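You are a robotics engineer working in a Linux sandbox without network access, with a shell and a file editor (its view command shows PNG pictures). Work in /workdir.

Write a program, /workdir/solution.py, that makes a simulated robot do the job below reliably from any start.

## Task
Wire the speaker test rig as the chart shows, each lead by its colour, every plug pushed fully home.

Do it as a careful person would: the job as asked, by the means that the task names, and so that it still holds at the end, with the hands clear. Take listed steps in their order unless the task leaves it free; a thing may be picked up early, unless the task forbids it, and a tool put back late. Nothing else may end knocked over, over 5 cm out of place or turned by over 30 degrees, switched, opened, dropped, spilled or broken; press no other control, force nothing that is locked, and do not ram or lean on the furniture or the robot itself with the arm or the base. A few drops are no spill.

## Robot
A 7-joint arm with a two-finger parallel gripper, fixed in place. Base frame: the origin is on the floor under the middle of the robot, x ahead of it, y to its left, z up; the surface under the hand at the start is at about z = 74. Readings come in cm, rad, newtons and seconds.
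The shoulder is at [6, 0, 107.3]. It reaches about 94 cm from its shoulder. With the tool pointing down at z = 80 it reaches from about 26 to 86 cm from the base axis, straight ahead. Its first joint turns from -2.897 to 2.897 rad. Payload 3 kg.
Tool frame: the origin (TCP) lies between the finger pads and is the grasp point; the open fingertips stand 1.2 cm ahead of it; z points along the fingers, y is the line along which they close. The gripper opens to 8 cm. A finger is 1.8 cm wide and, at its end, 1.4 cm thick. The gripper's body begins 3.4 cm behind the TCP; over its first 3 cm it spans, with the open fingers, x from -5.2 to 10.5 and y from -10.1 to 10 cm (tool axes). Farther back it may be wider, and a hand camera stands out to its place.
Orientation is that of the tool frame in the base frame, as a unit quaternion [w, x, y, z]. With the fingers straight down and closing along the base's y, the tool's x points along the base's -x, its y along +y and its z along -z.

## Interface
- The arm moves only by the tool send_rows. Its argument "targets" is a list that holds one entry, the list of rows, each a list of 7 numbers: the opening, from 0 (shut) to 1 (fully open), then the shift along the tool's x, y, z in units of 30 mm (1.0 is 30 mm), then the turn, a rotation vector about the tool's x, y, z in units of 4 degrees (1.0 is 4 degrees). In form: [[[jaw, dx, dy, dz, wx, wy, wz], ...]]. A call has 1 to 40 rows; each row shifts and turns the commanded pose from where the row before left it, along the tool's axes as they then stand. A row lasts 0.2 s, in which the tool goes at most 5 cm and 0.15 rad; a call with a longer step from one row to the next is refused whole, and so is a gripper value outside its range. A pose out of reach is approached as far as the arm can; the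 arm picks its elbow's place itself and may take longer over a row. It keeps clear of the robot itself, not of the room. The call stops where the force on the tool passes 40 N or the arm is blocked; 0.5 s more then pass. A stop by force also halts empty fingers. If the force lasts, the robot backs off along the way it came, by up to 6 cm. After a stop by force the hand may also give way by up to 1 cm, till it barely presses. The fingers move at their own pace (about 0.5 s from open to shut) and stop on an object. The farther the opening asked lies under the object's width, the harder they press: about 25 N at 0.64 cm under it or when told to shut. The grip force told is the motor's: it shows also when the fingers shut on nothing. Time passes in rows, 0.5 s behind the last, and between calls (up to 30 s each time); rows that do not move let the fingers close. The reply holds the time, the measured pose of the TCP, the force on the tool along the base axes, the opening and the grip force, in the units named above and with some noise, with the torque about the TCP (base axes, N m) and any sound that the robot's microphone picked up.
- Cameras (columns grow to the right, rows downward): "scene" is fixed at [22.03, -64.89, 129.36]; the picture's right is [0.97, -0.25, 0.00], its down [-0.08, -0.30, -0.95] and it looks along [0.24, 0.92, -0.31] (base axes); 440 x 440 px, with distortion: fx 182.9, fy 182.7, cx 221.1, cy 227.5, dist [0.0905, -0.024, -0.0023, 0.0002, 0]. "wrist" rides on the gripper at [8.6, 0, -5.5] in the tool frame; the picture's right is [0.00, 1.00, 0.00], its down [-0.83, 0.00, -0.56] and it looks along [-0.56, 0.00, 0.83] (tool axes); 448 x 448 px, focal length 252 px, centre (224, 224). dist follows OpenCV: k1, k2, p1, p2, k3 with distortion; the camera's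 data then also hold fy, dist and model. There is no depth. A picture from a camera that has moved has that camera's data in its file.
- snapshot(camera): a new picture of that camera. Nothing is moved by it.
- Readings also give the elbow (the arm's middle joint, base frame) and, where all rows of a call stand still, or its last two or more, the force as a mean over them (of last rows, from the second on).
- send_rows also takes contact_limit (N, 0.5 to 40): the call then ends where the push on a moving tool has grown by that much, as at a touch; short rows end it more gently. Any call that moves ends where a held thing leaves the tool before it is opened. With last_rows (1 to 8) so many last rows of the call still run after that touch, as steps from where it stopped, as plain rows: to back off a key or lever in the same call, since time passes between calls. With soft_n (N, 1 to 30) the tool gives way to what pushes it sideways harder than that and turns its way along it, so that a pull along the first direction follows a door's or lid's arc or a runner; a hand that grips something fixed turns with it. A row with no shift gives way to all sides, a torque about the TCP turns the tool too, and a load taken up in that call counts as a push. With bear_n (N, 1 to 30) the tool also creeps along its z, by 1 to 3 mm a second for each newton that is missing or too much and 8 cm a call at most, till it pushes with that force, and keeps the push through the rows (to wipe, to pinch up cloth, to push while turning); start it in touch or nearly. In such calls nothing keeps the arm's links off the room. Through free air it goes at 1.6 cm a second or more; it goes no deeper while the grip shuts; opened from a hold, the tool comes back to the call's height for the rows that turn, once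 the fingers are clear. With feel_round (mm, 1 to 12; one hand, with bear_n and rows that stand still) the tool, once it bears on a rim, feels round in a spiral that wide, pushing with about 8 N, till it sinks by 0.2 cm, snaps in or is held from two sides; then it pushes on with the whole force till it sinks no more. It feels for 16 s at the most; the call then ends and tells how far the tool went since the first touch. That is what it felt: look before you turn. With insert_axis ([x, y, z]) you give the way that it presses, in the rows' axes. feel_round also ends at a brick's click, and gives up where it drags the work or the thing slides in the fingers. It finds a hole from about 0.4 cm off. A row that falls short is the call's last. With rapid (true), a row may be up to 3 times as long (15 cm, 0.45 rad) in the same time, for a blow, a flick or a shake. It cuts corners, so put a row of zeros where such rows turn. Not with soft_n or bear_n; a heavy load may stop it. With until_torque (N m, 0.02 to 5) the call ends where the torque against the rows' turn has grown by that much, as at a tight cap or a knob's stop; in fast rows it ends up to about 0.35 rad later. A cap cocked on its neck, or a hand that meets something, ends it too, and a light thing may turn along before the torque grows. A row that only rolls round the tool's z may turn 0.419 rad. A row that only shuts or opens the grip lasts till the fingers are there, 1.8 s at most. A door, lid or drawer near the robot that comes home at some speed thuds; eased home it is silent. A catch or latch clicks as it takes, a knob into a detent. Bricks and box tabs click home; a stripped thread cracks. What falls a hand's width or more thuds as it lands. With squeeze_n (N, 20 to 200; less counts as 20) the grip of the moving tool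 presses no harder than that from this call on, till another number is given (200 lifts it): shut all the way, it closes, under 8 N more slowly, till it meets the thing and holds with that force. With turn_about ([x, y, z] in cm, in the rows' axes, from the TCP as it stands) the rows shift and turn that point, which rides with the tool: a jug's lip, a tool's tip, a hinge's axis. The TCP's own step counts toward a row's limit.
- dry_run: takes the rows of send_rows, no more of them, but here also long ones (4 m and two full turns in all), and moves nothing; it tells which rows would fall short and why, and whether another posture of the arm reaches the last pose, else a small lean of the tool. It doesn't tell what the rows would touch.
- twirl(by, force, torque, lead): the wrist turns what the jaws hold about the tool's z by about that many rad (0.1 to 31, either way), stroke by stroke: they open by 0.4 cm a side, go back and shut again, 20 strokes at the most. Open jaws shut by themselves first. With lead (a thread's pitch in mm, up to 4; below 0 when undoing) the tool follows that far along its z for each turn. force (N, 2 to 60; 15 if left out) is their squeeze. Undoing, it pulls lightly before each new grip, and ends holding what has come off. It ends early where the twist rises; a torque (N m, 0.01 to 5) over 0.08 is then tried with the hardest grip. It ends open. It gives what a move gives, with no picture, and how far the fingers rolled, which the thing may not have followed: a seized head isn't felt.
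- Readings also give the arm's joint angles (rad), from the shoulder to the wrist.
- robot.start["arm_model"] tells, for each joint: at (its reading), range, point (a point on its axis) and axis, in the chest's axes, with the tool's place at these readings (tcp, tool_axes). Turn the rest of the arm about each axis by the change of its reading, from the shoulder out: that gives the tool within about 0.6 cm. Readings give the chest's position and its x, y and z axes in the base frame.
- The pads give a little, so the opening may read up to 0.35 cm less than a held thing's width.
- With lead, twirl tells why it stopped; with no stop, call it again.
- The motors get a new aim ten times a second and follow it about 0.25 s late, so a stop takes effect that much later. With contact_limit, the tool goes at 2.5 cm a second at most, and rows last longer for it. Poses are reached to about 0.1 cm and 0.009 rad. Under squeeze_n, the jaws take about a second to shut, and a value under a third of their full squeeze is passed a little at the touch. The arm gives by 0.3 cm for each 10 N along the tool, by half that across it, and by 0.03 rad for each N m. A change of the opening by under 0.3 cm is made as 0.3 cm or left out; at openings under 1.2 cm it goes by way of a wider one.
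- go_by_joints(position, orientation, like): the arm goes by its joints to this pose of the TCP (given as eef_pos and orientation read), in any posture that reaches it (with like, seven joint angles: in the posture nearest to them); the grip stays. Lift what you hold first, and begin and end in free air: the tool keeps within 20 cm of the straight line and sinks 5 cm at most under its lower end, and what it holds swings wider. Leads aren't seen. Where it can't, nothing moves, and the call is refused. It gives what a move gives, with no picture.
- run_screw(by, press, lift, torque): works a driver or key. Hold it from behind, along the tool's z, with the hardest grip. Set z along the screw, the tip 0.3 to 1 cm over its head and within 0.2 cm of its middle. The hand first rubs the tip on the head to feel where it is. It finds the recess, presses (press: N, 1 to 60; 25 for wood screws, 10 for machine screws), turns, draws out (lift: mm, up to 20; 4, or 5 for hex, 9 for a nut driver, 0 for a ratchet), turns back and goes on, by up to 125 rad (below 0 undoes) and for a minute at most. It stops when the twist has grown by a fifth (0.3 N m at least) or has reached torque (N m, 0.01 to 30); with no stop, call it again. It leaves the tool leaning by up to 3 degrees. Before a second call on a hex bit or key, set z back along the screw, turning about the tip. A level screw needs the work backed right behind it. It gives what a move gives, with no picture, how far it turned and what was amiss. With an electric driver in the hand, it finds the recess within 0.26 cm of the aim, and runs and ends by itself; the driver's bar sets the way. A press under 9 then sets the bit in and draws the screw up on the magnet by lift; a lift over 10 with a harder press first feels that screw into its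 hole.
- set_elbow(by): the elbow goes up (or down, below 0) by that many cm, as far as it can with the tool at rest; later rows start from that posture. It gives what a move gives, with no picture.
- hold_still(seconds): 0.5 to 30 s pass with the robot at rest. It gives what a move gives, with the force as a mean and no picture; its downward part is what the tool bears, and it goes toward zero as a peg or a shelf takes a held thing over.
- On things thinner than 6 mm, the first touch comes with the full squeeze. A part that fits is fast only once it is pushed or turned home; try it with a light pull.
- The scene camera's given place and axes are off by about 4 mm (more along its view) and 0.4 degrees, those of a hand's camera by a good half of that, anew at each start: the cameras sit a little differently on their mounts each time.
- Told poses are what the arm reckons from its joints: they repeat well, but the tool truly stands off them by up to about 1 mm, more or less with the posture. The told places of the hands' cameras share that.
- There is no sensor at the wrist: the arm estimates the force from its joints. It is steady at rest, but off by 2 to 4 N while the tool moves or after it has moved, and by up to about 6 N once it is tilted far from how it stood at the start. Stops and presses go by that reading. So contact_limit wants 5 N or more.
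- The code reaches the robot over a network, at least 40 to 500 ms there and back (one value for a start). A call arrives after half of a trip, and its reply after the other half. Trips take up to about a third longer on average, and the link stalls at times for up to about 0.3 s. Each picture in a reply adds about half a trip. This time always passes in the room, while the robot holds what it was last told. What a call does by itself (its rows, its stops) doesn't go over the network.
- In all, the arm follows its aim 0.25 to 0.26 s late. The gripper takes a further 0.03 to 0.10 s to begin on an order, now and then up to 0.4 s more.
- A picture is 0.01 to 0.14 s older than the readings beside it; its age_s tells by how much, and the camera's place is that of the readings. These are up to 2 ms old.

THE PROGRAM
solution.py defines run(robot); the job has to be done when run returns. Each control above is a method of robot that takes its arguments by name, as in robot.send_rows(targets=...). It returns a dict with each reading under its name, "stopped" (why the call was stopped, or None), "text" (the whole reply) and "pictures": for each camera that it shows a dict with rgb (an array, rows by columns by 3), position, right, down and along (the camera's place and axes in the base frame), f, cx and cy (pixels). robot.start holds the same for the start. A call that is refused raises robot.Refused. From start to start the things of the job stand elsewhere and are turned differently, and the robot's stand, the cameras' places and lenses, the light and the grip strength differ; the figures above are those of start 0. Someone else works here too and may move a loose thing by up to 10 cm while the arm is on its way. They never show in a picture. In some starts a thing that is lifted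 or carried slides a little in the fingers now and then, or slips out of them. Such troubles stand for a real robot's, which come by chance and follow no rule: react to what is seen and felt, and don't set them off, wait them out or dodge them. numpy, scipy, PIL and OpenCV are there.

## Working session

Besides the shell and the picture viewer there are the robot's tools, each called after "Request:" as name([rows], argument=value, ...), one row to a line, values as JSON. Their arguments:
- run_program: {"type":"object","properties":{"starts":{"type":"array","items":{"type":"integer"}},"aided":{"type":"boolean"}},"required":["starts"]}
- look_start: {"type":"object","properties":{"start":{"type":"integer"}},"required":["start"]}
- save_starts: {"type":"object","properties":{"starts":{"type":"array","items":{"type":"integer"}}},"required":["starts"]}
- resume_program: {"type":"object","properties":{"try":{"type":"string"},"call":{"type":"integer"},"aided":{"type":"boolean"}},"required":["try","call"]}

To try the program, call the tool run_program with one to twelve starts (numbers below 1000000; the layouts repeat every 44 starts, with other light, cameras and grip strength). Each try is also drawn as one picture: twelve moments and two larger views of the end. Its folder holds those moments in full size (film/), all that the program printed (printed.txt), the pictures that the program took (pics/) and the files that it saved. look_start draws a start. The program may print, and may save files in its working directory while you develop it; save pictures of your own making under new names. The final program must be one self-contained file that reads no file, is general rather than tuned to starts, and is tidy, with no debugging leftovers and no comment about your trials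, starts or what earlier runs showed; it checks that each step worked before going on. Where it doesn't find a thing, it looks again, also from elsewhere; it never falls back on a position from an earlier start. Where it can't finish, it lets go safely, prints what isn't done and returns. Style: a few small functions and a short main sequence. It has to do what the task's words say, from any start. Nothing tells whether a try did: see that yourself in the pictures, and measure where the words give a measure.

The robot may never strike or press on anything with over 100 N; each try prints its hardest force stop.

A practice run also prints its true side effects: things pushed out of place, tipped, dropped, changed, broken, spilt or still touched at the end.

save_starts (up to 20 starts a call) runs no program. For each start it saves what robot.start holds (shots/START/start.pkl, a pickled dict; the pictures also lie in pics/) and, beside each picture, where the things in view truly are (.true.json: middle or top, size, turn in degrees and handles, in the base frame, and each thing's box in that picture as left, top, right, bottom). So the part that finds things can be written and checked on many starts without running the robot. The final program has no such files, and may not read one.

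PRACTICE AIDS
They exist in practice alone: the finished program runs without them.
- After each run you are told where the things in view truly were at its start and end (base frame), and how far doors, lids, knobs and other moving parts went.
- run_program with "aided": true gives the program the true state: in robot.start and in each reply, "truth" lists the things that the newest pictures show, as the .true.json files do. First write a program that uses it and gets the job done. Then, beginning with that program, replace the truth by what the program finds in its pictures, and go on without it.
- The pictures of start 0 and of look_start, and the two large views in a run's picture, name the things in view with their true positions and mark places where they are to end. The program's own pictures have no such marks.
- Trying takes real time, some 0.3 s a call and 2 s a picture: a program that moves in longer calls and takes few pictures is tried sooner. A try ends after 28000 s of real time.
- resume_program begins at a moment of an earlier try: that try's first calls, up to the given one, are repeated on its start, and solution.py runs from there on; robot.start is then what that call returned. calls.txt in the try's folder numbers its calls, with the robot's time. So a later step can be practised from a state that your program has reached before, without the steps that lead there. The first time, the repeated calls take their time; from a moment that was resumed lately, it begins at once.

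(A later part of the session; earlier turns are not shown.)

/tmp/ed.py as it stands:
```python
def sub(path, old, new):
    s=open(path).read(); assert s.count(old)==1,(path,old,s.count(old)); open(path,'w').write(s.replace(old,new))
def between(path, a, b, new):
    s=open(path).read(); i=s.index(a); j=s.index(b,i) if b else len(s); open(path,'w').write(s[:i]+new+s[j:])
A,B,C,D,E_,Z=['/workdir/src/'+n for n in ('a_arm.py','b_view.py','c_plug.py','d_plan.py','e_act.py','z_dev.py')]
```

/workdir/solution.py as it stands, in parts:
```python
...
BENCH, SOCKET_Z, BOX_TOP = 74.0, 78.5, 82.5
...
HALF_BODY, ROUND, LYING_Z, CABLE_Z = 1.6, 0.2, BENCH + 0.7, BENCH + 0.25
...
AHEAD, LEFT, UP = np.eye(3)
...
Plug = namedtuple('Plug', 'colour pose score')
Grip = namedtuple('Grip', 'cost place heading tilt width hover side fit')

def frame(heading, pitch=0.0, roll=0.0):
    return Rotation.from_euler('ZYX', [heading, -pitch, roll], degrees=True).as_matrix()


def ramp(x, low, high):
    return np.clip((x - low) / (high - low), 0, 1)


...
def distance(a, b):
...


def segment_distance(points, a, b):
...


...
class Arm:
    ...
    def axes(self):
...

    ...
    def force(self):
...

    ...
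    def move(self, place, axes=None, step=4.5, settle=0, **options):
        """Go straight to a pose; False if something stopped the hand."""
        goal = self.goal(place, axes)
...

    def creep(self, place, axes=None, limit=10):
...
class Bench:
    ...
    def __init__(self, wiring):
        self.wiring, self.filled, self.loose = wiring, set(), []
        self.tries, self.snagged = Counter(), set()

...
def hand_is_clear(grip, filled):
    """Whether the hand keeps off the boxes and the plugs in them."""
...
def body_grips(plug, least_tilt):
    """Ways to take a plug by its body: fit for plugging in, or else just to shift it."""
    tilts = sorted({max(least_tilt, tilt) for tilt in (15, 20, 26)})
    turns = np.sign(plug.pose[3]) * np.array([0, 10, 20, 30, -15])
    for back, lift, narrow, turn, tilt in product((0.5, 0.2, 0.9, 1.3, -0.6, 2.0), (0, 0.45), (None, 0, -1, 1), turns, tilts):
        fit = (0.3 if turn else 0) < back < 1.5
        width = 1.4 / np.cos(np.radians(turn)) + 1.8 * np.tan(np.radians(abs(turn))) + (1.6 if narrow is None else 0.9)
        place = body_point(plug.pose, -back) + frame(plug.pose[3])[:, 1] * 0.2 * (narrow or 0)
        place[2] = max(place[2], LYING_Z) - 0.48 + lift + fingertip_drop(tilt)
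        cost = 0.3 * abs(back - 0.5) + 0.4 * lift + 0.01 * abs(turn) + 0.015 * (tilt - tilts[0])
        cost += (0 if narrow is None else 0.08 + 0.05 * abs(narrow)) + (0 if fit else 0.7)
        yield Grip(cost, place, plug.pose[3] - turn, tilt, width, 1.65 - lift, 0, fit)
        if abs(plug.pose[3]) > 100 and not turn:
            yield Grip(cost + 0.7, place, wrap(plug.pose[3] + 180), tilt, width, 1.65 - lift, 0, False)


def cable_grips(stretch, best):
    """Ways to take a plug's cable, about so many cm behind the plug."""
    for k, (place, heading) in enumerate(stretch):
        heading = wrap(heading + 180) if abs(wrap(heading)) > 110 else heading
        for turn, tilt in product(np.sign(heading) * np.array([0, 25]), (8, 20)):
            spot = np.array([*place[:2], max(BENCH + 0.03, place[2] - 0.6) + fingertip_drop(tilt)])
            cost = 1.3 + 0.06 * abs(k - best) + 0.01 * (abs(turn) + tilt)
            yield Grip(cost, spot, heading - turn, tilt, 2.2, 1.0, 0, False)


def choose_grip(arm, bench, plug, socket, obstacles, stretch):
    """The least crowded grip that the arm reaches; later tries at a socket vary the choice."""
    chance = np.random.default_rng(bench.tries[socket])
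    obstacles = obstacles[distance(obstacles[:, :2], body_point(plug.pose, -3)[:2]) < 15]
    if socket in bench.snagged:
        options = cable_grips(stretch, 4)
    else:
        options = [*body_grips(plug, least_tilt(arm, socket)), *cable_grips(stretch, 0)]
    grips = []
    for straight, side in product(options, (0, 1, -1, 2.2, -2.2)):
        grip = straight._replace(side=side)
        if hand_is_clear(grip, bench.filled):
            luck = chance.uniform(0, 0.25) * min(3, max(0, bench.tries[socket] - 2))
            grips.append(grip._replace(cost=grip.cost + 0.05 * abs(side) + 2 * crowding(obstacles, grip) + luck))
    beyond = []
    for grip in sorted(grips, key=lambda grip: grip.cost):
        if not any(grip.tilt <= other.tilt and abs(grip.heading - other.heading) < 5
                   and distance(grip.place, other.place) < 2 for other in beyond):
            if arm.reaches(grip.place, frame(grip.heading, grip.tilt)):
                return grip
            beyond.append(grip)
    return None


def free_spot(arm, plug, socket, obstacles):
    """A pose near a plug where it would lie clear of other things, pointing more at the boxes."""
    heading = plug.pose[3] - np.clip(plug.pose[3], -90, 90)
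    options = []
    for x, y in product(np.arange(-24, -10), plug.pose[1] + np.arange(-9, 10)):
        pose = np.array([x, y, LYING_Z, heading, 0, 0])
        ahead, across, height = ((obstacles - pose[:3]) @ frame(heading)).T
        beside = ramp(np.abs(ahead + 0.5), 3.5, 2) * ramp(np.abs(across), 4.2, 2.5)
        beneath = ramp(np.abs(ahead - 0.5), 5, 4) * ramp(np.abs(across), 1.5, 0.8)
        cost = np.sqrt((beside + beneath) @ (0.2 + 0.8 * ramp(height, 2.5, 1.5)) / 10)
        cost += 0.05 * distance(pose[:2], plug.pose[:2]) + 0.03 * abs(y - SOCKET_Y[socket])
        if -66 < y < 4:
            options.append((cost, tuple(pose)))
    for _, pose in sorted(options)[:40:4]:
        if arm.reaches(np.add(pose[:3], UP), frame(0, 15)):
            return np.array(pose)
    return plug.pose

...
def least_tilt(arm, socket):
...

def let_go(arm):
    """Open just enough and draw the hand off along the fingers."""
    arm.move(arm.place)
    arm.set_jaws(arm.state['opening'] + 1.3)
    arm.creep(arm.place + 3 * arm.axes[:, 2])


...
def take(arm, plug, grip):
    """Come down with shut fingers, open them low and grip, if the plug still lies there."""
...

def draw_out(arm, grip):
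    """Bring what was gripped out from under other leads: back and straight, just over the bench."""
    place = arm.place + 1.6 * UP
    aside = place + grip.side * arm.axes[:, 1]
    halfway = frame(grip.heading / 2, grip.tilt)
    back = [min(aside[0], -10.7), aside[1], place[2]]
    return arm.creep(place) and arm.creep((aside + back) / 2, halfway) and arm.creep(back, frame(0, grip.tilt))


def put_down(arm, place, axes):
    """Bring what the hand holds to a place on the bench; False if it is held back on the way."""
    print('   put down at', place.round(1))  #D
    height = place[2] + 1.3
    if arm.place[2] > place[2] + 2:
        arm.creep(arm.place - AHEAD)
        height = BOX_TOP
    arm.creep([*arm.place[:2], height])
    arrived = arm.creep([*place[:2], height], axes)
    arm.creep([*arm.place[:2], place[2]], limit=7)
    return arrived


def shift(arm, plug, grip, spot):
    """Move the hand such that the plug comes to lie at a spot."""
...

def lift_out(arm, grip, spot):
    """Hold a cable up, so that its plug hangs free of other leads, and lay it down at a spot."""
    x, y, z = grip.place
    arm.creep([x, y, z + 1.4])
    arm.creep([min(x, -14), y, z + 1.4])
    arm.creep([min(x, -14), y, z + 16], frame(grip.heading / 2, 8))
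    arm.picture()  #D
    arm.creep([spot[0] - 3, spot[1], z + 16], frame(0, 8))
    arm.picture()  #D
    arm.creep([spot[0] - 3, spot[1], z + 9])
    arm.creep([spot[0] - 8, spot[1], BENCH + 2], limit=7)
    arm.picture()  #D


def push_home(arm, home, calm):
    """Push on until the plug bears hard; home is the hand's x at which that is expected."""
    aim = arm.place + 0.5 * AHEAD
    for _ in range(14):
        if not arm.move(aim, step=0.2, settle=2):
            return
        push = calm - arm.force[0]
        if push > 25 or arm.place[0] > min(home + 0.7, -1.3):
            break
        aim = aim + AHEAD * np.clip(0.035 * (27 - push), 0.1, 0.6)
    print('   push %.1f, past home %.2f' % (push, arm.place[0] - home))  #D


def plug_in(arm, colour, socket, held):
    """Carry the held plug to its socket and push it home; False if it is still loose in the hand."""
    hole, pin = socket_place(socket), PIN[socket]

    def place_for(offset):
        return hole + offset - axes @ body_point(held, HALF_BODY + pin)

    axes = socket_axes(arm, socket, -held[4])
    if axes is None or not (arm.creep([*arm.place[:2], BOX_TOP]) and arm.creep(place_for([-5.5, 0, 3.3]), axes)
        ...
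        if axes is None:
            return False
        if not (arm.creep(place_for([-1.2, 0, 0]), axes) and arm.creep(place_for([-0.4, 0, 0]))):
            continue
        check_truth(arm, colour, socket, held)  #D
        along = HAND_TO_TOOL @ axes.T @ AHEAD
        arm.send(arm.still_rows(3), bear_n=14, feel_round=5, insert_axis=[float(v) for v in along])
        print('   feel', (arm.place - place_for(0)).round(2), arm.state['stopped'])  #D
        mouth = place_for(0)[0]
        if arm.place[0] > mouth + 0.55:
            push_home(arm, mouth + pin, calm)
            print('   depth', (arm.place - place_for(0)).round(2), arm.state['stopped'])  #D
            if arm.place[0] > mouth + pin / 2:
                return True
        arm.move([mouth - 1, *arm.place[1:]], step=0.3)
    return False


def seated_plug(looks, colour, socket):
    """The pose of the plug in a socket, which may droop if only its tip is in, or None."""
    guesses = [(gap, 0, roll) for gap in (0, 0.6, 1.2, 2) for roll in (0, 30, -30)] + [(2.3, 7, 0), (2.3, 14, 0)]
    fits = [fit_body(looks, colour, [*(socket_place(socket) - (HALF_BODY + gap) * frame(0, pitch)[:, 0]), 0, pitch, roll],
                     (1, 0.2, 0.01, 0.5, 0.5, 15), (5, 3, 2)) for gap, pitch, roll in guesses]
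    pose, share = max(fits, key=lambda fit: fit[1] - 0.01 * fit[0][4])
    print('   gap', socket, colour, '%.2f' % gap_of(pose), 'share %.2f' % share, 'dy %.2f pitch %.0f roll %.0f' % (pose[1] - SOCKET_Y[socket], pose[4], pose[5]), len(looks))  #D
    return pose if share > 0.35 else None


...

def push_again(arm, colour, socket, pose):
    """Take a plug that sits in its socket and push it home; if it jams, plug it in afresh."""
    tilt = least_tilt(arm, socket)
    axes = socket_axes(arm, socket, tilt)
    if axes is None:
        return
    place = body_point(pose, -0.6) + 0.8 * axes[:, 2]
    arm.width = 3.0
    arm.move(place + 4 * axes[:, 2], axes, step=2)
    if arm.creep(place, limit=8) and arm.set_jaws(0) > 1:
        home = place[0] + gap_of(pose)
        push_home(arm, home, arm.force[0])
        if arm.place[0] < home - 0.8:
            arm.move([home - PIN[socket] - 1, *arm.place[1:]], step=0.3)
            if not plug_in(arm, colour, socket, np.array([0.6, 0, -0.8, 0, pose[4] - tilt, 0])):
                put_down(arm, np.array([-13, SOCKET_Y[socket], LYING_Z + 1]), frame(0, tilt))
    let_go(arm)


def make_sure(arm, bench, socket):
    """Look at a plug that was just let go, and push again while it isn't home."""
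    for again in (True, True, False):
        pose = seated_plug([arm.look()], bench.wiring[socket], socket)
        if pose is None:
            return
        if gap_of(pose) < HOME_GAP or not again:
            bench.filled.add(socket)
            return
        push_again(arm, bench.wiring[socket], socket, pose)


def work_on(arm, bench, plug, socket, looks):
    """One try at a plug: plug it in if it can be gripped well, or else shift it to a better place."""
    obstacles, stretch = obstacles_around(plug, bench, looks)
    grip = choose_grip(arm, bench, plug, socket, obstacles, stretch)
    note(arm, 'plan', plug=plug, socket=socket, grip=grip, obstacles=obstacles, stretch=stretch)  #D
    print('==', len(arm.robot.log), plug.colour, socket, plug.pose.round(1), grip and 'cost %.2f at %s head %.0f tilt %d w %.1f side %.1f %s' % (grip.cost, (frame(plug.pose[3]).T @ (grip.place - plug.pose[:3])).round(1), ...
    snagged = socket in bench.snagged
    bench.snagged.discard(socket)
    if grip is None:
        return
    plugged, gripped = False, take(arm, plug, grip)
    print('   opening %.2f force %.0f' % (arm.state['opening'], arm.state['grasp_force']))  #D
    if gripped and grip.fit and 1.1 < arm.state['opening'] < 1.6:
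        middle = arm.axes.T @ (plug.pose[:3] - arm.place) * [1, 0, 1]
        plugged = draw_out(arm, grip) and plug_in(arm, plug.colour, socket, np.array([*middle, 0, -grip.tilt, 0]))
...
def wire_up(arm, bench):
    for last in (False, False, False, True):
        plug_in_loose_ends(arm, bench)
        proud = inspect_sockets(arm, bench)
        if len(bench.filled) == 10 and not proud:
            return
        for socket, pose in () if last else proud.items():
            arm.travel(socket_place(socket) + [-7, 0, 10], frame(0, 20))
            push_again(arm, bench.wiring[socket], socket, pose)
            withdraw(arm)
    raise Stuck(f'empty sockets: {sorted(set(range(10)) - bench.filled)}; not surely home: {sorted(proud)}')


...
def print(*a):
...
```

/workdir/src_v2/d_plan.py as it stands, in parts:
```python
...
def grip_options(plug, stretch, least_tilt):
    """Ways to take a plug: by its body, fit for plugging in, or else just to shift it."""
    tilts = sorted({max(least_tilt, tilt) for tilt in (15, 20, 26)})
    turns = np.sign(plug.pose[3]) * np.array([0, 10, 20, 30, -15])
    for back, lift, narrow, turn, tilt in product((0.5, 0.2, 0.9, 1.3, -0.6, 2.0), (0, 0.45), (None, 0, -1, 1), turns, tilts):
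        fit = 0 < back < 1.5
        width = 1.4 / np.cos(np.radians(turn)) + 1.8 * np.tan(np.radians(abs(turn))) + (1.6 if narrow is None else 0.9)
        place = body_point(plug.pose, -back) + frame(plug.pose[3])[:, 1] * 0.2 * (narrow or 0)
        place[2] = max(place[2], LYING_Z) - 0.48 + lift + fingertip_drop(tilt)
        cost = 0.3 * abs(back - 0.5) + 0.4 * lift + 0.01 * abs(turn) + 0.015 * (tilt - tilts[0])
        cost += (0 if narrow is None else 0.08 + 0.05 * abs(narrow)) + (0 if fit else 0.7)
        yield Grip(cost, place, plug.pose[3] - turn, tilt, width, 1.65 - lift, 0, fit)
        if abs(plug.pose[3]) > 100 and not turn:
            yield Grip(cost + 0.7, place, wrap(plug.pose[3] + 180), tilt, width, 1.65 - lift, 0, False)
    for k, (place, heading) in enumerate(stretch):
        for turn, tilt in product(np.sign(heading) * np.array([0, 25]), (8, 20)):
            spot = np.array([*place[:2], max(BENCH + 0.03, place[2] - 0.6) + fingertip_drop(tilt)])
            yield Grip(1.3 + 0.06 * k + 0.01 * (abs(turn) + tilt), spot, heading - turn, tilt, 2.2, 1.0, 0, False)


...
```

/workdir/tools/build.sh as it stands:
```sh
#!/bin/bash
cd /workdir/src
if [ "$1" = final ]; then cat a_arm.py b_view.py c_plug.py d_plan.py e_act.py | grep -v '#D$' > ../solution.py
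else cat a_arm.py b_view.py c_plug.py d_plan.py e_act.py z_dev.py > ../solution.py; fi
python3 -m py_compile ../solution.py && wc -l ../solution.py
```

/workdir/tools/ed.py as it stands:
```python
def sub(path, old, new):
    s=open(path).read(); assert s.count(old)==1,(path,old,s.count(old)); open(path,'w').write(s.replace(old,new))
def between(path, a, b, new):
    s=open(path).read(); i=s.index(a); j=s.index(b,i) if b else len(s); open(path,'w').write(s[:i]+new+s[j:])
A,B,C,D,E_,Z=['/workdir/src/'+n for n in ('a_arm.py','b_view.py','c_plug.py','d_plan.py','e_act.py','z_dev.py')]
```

View /workdir/v/a.png

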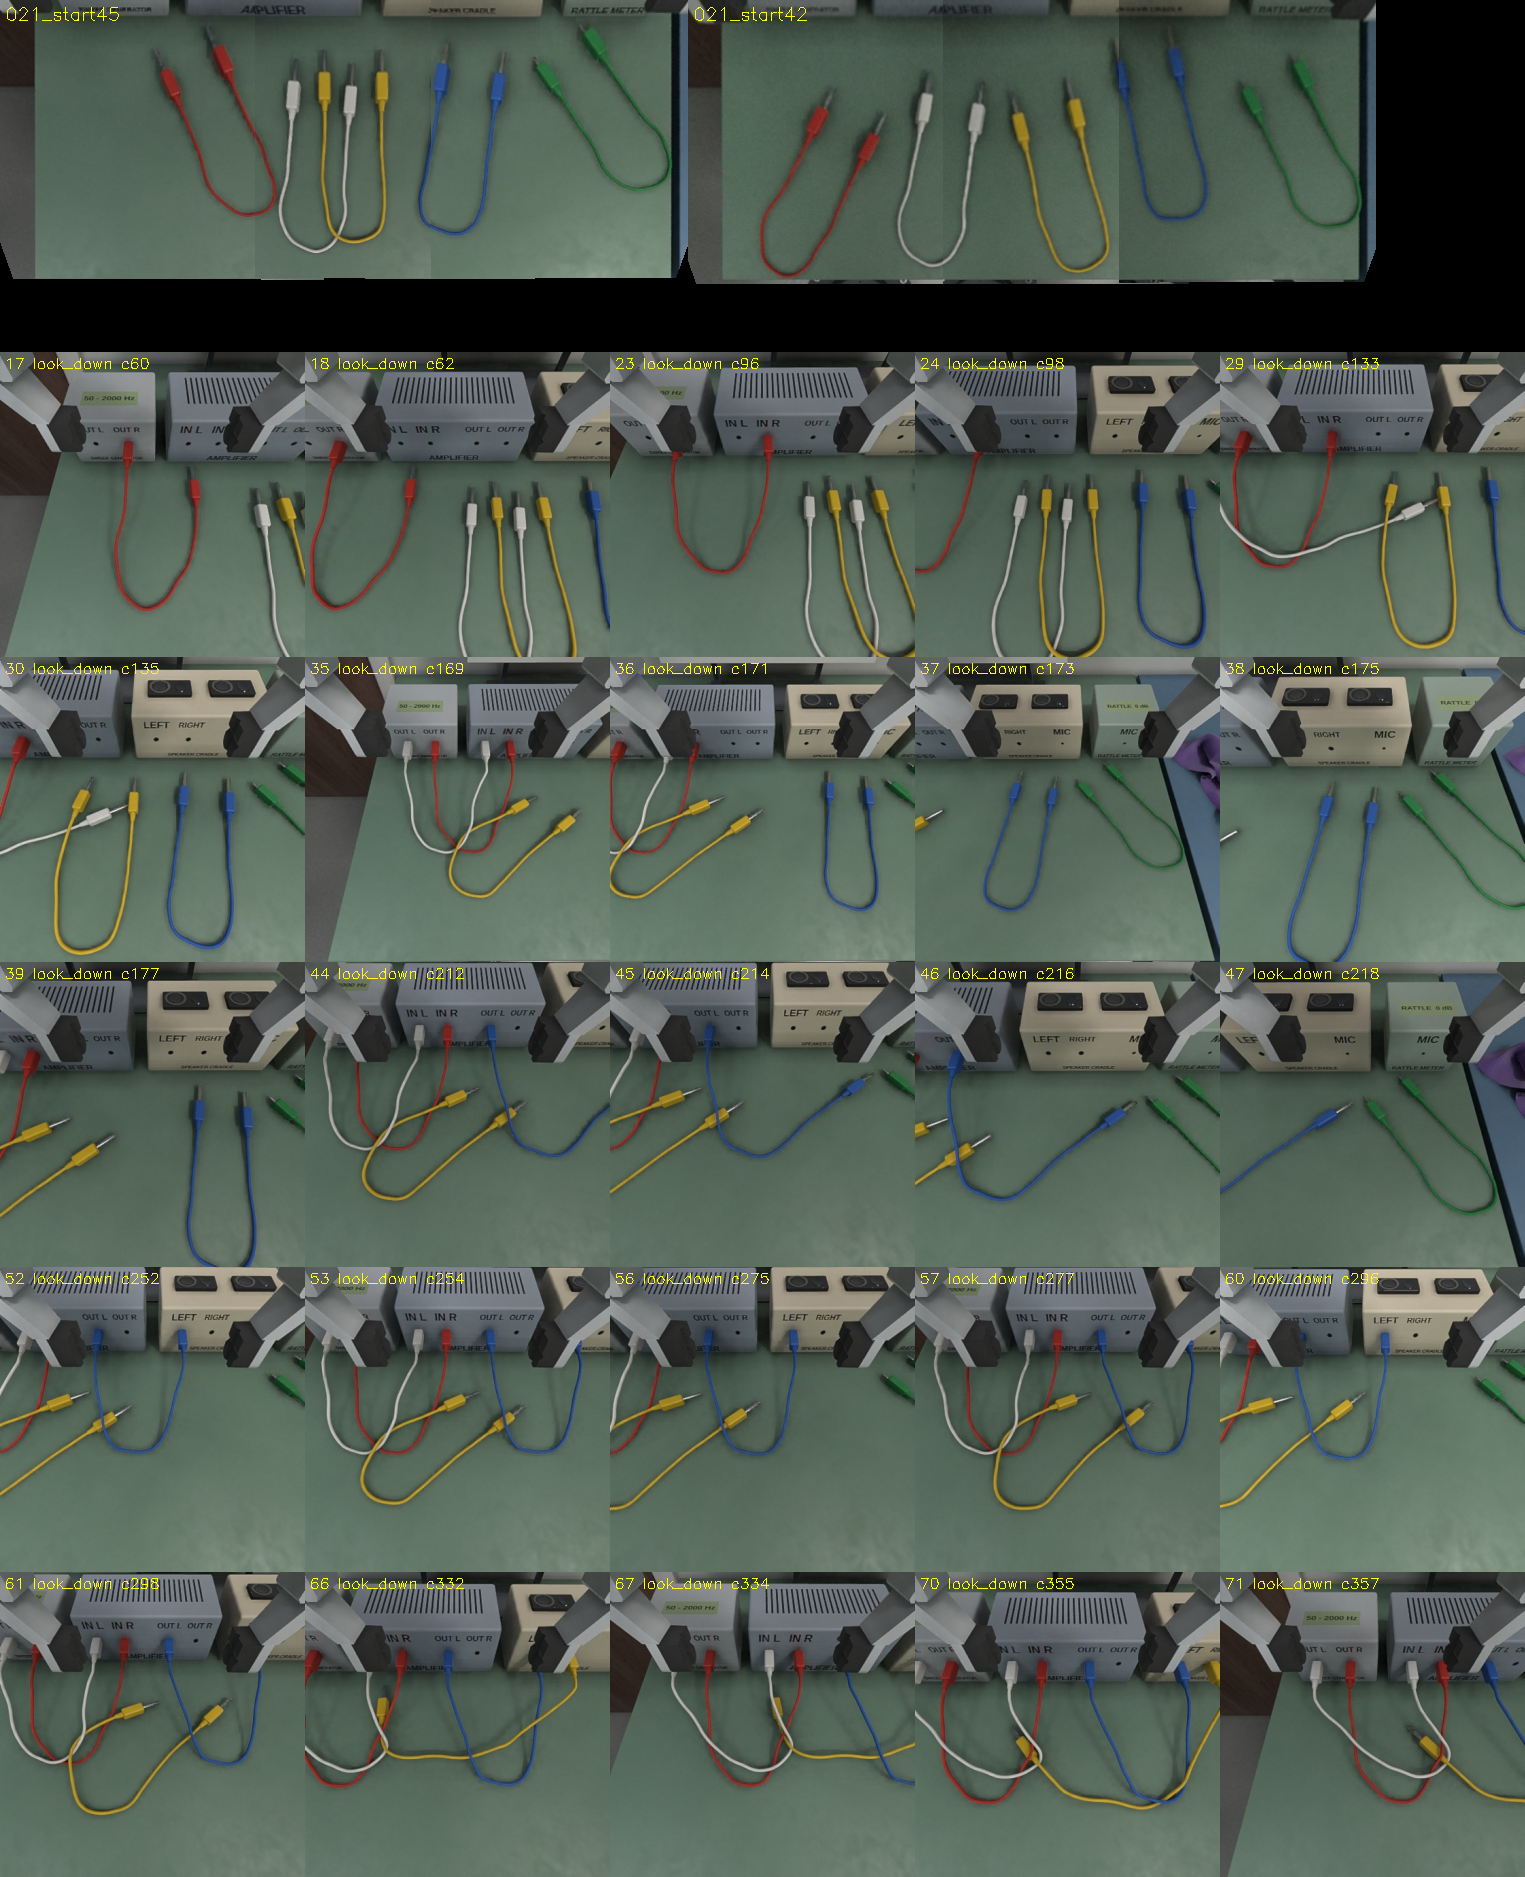

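Request:
resume_program(try="021_start42", call=649, aided=true)

```text
start 42: the program ran to its end; ended at 1280 s after 9 calls; force stops 0; side effects: none; picture: runs/022_start42/film.png
truly, at the start (base frame, cm): white lead middle [40.3, -7.8, 74.3]; white plug middle [53.1, -6.4, 74.7], turned -100.0 degrees; white plug middle [51.9, -13.3, 74.7], turned -100.0 degrees; red lead middle [38.8, 8.9, 74.3]; red plug middle [51.4, 6.4, 74.7], turned -117.0 degrees; red plug middle [48.2, 0.1, 74.7], turned -117.0 degrees; blue lead middle [45.7, -37.1, 74.3]; blue plug middle [57.0, -31.1, 74.7], turned -78.0 degrees; blue plug middle [58.5, -37.9, 74.7], turned -78.0 degrees; yellow lead middle [39.5, -24.7, 74.3]; yellow plug middle [50.7, -18.3, 74.7], turned -76.0 degrees; yellow plug middle [52.4, -25.1, 74.7], turned -76.0 degrees; green lead middle [44.4, -55.5, 74.3]; green plug middle [53.2, -47.2, 74.7], turned -63.0 degrees; green plug middle [56.3, -53.4, 74.7], turned -63.0 degrees
truly, at the end (base frame, cm): white lead middle [51.5, 2.8, 76.4]; white plug middle [63.2, 11.0, 78.5], turned -90.0 degrees; white plug middle [63.2, -3.0, 78.5], turned -90.0 degrees; red lead middle [51.5, 0.7, 76.3]; red plug middle [63.2, 6.0, 78.5], turned -90.0 degrees; red plug middle [63.2, -7.5, 78.5], turned -90.0 degrees; blue lead middle [60.6, -26.8, 77.8]; blue plug middle [63.2, -14.5, 78.5], turned -90.0 degrees; blue plug middle [63.2, -28.0, 78.5], turned -90.0 degrees; yellow lead middle [51.2, -25.9, 76.3]; yellow plug middle [63.2, -19.0, 78.5], turned -90.0 degrees; yellow plug middle [62.9, -33.0, 78.5], turned -90.0 degrees; green lead middle [51.2, -46.7, 76.3]; green plug middle [62.4, -41.0, 78.5], turned -90.0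 degrees; green plug middle [62.4, -52.5, 78.5], turned -90.0 degrees
truly, parts that move: door lever turns from 0 (shut) to 40 (open) degrees: -0 at the start, -0 to -0 on the way, -0 at the end
white plug [-0.66  0.04 78.5 ]
white plug [ -0.66 -13.96  78.5 ]
red plug [-0.66 -4.96 78.5 ]
red plug [ -0.66 -18.46  78.5 ]
blue plug [ -0.66 -25.46  78.5 ]
blue plug [ -0.66 -38.96  78.5 ]
yellow plug [ -0.66 -29.96  78.5 ]
yellow plug [ -0.96 -43.96  78.5 ]
green plug [ -1.46 -51.96  78.5 ]
green plug [ -1.46 -63.46  78.5 ]
All ten plugs are home.
calls 8 pictures 4 time 1277.0
```

```bash
cd /workdir && cat > /tmp/e.py <<'E'
exec(open('tools/ed.py').read())
sub(A,"'cost place heading tilt width hover side fit'","'cost place heading tilt width hover side part fit'")
sub(C,"self.tries, self.snagged = Counter(), set()","self.tries, self.held_back = Counter(), {}")
sub(D,"width, 1.65 - lift, 0, fit)","width, 1.65 - lift, 0, 'body', fit)")
sub(D,"width, 1.65 - lift, 0, False)","width, 1.65 - lift, 0, 'body', False)")
sub(D,"2.2, 1.0, 0, False)","2.2, 1.0, 0, 'cable', False)")
sub(D,'''def cable_grips(stretch, best):
    """Ways to take a plug's cable, about so many cm behind the plug."""''','''def cable_grips(stretch):
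    """Ways to take a plug by its cable, to shift it."""''')
sub(D,"0.06 * abs(k - best)","0.06 * k")
sub(D,"""    if socket in bench.snagged:
        options = cable_grips(stretch, 4)
    else:
        options = [*body_grips(plug, least_tilt(arm, socket)), *cable_grips(stretch, 0)]
    grips = []
""","""    options, grips = [*body_grips(plug, least_tilt(arm, socket)), *cable_grips(stretch)], []
""")
sub(D,"        if hand_is_clear(grip, bench.filled):","        if grip.part != bench.held_back.get(socket) and hand_is_clear(grip, bench.filled):")
sub(D,"def free_spot",'''def lifting_spot(grip, obstacles):
    """Where a gripped plug can be brought without pushing a cable, and be raised without catching one."""
    raised = obstacles[obstacles[:, 2] > CABLE_Z + 0.6, :2]
    entry = (grip.place + grip.side * frame(grip.heading)[:, 1])[:2]

    def cost(spot):
        overhead = ramp(segment_distance(raised, spot - [2, 0], spot + [5.3, 0]), 1.8, 1).sum()
        pushed = ramp(segment_distance(raised, entry, spot), 1.2, 0.6).sum()
        return 0.06 * distance(spot, entry) + np.sqrt(overhead / 10) + np.sqrt(pushed / 10)

    return min((np.array([min(entry[0], -10.7) - x, entry[1] + y]) for x in range(7) for y in range(-5, 6)), key=cost)


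def free_spot''')
between(E_,"def draw_out","def put_down",'''def draw_out(arm, grip, spot):
    """Bring a gripped plug out from under other leads and turn it straight, just over the bench."""
    place = arm.place + 1.6 * UP
    halfway = (place + grip.side * arm.axes[:, 1] + [*spot, place[2]]) / 2
    print('   lift at', (spot - place[:2]).round(1))  #D
    return (arm.creep(place) and arm.creep(halfway, frame(grip.heading / 2, grip.tilt))
            and arm.creep([*spot, place[2]], frame(0, grip.tilt)))


def unhook(arm, grip):
    """Free a plug whose neck hangs in a bend of another lead: on into the loop, then up."""
    x, y, z = arm.place + frame(grip.heading) @ [6, 0, 1]
    x = min(x, -11)
    return (arm.creep(arm.place + UP) and arm.creep([x, y, z]) and arm.creep([x, y, BOX_TOP + 2])
            and arm.creep([x, y, BOX_TOP + 2], frame(0, grip.tilt)))


''')
between(E_,"def lift_out","def plug_in(",'''def push_home(arm, home, calm):
    """Push on until the plug bears hard, as it should with the hand at the x of home; False if it never does."""
    aim = arm.place + 0.5 * AHEAD
    for _ in range(14):
        stopped = not arm.move(aim, step=0.2, settle=2)
        push = calm - arm.force[0]
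        if stopped or push > 25 or arm.place[0] > min(home + 0.7, -1.3):
            break
        aim = aim + AHEAD * np.clip(0.035 * (27 - push), 0.1, 0.6)
    print('   push %.1f, past home %.2f' % (push, arm.place[0] - home))  #D
    return stopped or push > 15


''')
between(E_,"        mouth = place_for(0)[0]","def seated_plug",'''        mouth = place_for(0)
        if arm.place[0] > mouth[0] + 0.55 and distance(arm.place[1:], mouth[1:]) < 0.55:
            if push_home(arm, mouth[0] + pin, calm) and arm.place[0] > mouth[0] + pin / 2:
                return True
        arm.move([mouth[0] - 1, *arm.place[1:]], step=0.3)
    return False


''')
sub(E_,'''def push_again(arm, colour, socket, pose):
    """Take a plug that sits in its socket and push it home; if it jams, plug it in afresh."""''','''def push_again(arm, colour, socket, pose, afresh=False):
    """Take a plug that sits in its socket and push it home; if it jams, or if told to, plug it in afresh."""''')
sub(E_,"        if arm.place[0] < home - 0.8:","        if afresh or arm.place[0] < home - 0.8:")
between(E_,"    snagged = socket in bench.snagged","    let_go(arm)\n    if plugged",'''    hooked = bench.held_back.pop(socket, None) == 'cable'
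    if grip is None:
        return
    gripped = take(arm, plug, grip)
    print('   opening %.2f force %.0f' % (arm.state['opening'], arm.state['grasp_force']))  #D
    middle = arm.axes.T @ (plug.pose[:3] - arm.place) * [1, 0, 1]
    ready = gripped and grip.fit and 1.1 < arm.state['opening'] < 1.6
    if gripped and hooked:
        ready &= unhook(arm, grip)
    elif ready:
        ready = draw_out(arm, grip, lifting_spot(grip, obstacles))
    plugged = ready and plug_in(arm, plug.colour, socket, np.array([*middle, 0, -grip.tilt, 0]))
    if not plugged:
        free = not arm.state['stopped']
        if gripped and arm.state['opening'] > 0.08:
            free &= shift(arm, plug, grip, free_spot(arm, plug, socket, obstacles))
        if not free:
            bench.held_back[socket] = grip.part
''')
sub(E_,"""    for last in (False, False, False, True):""","""    for rounds_left in (4, 3, 2, 1, 0):""")
sub(E_,"in () if last else proud.items():","in proud.items() if rounds_left else ():")
sub(E_,"            push_again(arm, bench.wiring[socket], socket, pose)\n            withdraw","            push_again(arm, bench.wiring[socket], socket, pose, afresh=rounds_left in (3, 2))\n            withdraw")
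sub(E_,"'fit' if grip.fit else 'SHIFT'","'fit' if grip.fit else grip.part.upper()")
E
python3 /tmp/e.py && sed -i 's/s.snagged = set(map(int, "\(.*\)"))$/s.held_back = {{int(k): "cable" for k in "\1"}}/' tools/res.py && python3 tools/res.py 021_start45 0123467 "5" "MOST_TRIES=4
def wire_up(arm, bench):
    bench.filled |= {8, 9}
    plug_in_loose_ends(arm, bench)
    raise Stuck(sorted(bench.filled))"; tail -9 solution.py | head -3; grep go_by runs/021_start45/calls.txt | awk '$1>325 && $1<480' | tr '\n' ';'
```

```text
1147 ../solution.py
def read_chart(arm): return ['white','red','white','red','blue','yellow','blue','yellow','green','green']
_init = Bench.__init__
def _i(s, w): _init(s, w); s.filled = set(map(int, "0123467")); s.held_back = {int(k): "cable" for k in "5"}
331 558.9 s go_by_joints;333 561.1 s go_by_joints;354 598.9 s go_by_joints;356 600.5 s go_by_joints;376 635.6 s go_by_joints;378 637.4 s go_by_joints;403 681.0 s go_by_joints;405 683.3 s go_by_joints;425 719.1 s go_by_joints;427 720.9 s go_by_joints;453 769.4 s go_by_joints;455 771.6 s go_by_joints;475 808.8 s go_by_joints;477 810.7 s go_by_joints;
```

```bash
cd /workdir && wc -l src/*.py && cat tools/build.sh && cat tools/res.py && cat src/a_arm.py
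```

```text
  188 src/a_arm.py
  230 src/b_view.py
  215 src/c_plug.py
  190 src/d_plan.py
  284 src/e_act.py
   40 src/z_dev.py
 1147 total
#!/bin/bash
cd /workdir/src
if [ "$1" = final ]; then cat a_arm.py b_view.py c_plug.py d_plan.py e_act.py | grep -v '#D$' > ../solution.py
else cat a_arm.py b_view.py c_plug.py d_plan.py e_act.py z_dev.py > ../solution.py; fi
python3 -m py_compile ../solution.py && wc -l ../solution.py
"""res.py RUN filled-digits [snagged digits] [extra code]: append a resume hook to the dev build"""
import subprocess,sys
subprocess.run(['/workdir/tools/build.sh'])
argv=sys.argv
exec(open('/workdir/tools/dev.py').read())
L,rig,fix=load(argv[1])
open('/workdir/solution.py','a').write(f'''
def locate_rig(arm): arm.rig, arm.mount = Placing(*{[float(v) for v in (*rig.origin[:2],rig.heading)]}), np.array({[float(v) for v in fix]}); arm.width = 8
def read_chart(arm): return ['white','red','white','red','blue','yellow','blue','yellow','green','green']
_init = Bench.__init__
def _i(s, w): _init(s, w); s.filled = set(map(int, "{argv[2]}")); s.held_back = {{int(k): "cable" for k in "{argv[3] if len(argv)>3 else ''}"}}
Bench.__init__ = _i
{argv[4] if len(argv)>4 else ''}
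''')
"""Wire the speaker test rig as its chart shows.

Work is done in the rig's frame: x points into the boxes, whose faces lie at x = 0, y to the
left with the first socket at y = 0, and z is the height. The hand's frame has x ahead, y left
and z up. A plug's pose is the middle of its body with its heading, pitch and roll. Lengths are
in cm, angles in degrees, forces in N.
"""
import copy
from collections import Counter, namedtuple
from functools import lru_cache
from itertools import combinations, product

import cv2
import numpy as np
from scipy.optimize import least_squares
from scipy.spatial.transform import Rotation

# The rig: heights, and each socket's place, hole radius and the length of the pin that it takes.
BENCH, SOCKET_Z, BOX_TOP = 74.0, 78.5, 82.5
SOCKET_Y = -np.array([0, 5, 14, 18.5, 25.5, 30, 39, 44, 52, 63.5])
HOLE = [0.33] * 8 + [0.19] * 2
PIN = [3.0] * 8 + [1.4] * 2
CHART_SLOTS = np.array([0, 0.080, 0.223, 0.293, 0.404, 0.476, 0.619, 0.694, 0.820, 1])

# The leads' colours as log(red / green) and log(blue / green), counted from the bench's colour.
HUE = {'white': (0.2, 0.11), 'red': (1.3, 0.03), 'blue': (-0.32, 0.68),
       'yellow': (0.37, -1.08), 'green': (-0.62, -0.38)}

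# A plug's body is a box with these inner corners, rounded off by ROUND.
HALF_BODY, ROUND, LYING_Z, CABLE_Z = 1.6, 0.2, BENCH + 0.7, BENCH + 0.25
CORNERS = np.array([(x, y * wide, z * 0.52) for x, wide in ((-1.4, 0.52), (1.42, 0.48))
                    for y in (-1, 1) for z in (-1, 1)])

MOST_TRIES, HOME_GAP, SQUEEZE = 12, 0.28, 26
AHEAD, LEFT, UP = np.eye(3)
HAND_TO_TOOL = np.diag([-1.0, 1.0, -1.0])

Plug = namedtuple('Plug', 'colour pose score')
Grip = namedtuple('Grip', 'cost place heading tilt width hover side part fit')


def frame(heading, pitch=0.0, roll=0.0):
    return Rotation.from_euler('ZYX', [heading, -pitch, roll], degrees=True).as_matrix()


def ramp(x, low, high):
    return np.clip((x - low) / (high - low), 0, 1)


def wrap(angle):
    return (angle + 180) % 360 - 180


def distance(a, b):
    return np.linalg.norm(np.subtract(a, b), axis=-1)


def segment_distance(points, a, b):
    along = np.clip((points - a) @ (b - a) / ((b - a) @ (b - a) + 1e-9), 0, 1)
    return distance(points, a + along[..., None] * (b - a))


def body_point(pose, ahead):
    return pose[:3] + ahead * frame(*pose[3:])[:, 0]


def socket_place(socket):
    return np.array([0, SOCKET_Y[socket], SOCKET_Z])


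class Stuck(Exception):
    """The job cannot go on."""


class Placing:
    """Where a level frame stands in the robot's base frame."""

    def __init__(self, x=0.0, y=0.0, heading=0.0):
        self.origin, self.heading, self.axes = np.array([x, y, 0.0]), heading, frame(heading)

    def to_base(self, point):
        return np.asarray(point, float) @ self.axes.T + self.origin

    def from_base(self, point):
        return (np.asarray(point, float) - self.origin) @ self.axes


# ---------------------------------------------------------------- the arm

class Arm:
    """Moves the hand in the rig's frame and keeps track of the commanded pose."""

    def __init__(self, robot):
        self.robot, self.state = robot, robot.start
        self.rig, self.mount, self.width = Placing(), np.zeros(6), 8.0
        self.aim = self.measured()

    def measured(self):
        w, x, y, z = self.state['orientation']
        return np.array(self.state['eef_pos'], float), Rotation.from_quat([x, y, z, w]).as_matrix()

    @property
    def place(self):
        return self.rig.from_base(self.state['eef_pos'])

    @property
    def axes(self):
        return self.rig.axes.T @ self.measured()[1] @ HAND_TO_TOOL

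    @property
    def force(self):
        return self.rig.axes.T @ self.state['contact_force']

    def goal(self, place, axes):
        return self.rig.to_base(place), self.aim[1] if axes is None else self.rig.axes @ axes @ HAND_TO_TOOL

    def rows(self, goal, step, turn):
        shift = goal[0] - self.aim[0]
        spin = Rotation.from_matrix(self.aim[1].T @ goal[1]).as_rotvec()
        count = int(np.ceil(max(1, np.linalg.norm(shift) / step, np.linalg.norm(spin) / turn)))
        turned = [self.aim[1] @ Rotation.from_rotvec(spin * i / count).as_matrix() for i in range(count)]
        return [[float(v) for v in (self.width / 8, *(axes.T @ shift / count / 3), *np.degrees(spin / count / 4))]
                for axes in turned]

    def send(self, rows, **options):
        self.state = self.robot.send_rows(targets=[rows], **options)
        failed = self.state['stopped'] or 'out of reach' in self.state['text']
        if failed or 'bear_n' in options:
            self.aim = self.measured()
        return not failed

    def move(self, place, axes=None, step=4.5, settle=0, **options):
        """Go straight to a pose; False if something stopped the hand."""
        goal = self.goal(place, axes)
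        rows = self.rows(goal, step, 0.13) + self.still_rows(settle)
        self.aim = goal
        return all(self.send(rows[i:i + 40], **options) for i in range(0, len(rows), 40))

    def creep(self, place, axes=None, limit=10):
        return self.move(place, axes, step=0.5, contact_limit=limit)

    def still_rows(self, count):
        return [[float(self.width) / 8, 0, 0, 0, 0, 0, 0]] * count

    def set_jaws(self, width):
        self.width = width
        self.send(self.still_rows(2), squeeze_n=SQUEEZE)
        return self.state['opening']

    def reaches(self, place, axes):
        rows = self.rows(self.goal(place, axes), 400, 6)
        try:
            return 'short' not in self.robot.dry_run(targets=[rows])['text']
        except self.robot.Refused:
            return False

    def posture_for(self, position):
        """Elbow up; where the first joint has room, also swung to the left, lest the wrist lock."""
        bearing = np.arctan2(position[1], position[0])
        roll = bearing - np.radians(self.rig.heading)
        if np.arctan2(self.rig.origin[1], self.rig.origin[0]) > 0.6:
            return np.array([bearing, 0.2, 0, 2.3, 0, 0.8, roll])
        swing = np.clip(3.2 - 0.034 * np.hypot(*position[:2]), 0.3, 1.9)
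        return np.array([min(bearing + swing, 2.4), 0.9, -1.1 * swing, 2.3, 0.87, 1.2, roll - 0.6])

    def travel(self, place, axes):
        """Go to a pose in free air, in a good posture; False if the arm doesn't reach it."""
        position, turn = self.goal(place, axes)
        orientation = np.roll(Rotation.from_matrix(turn).as_quat(), 1)
        try:
            self.state = self.robot.go_by_joints(position=position.tolist(), orientation=orientation.tolist(),
                                                 like=self.posture_for(position).tolist())
        except self.robot.Refused:
            print('   travel refused', np.round(place))  #D
            return self.reaches(place, axes) and self.move(place, axes, settle=1)
        self.aim = self.measured() if self.state['stopped'] else (position, turn)
        return True

    def rise(self, height):
        if self.place[2] < height - 0.5:
            self.move([*self.place[:2], height], step=2)

    def picture(self):
        return self.robot.snapshot(camera='wrist')['pictures']['wrist']

    def look(self):
        return Look(self.picture(), self.mount, self.rig)
```

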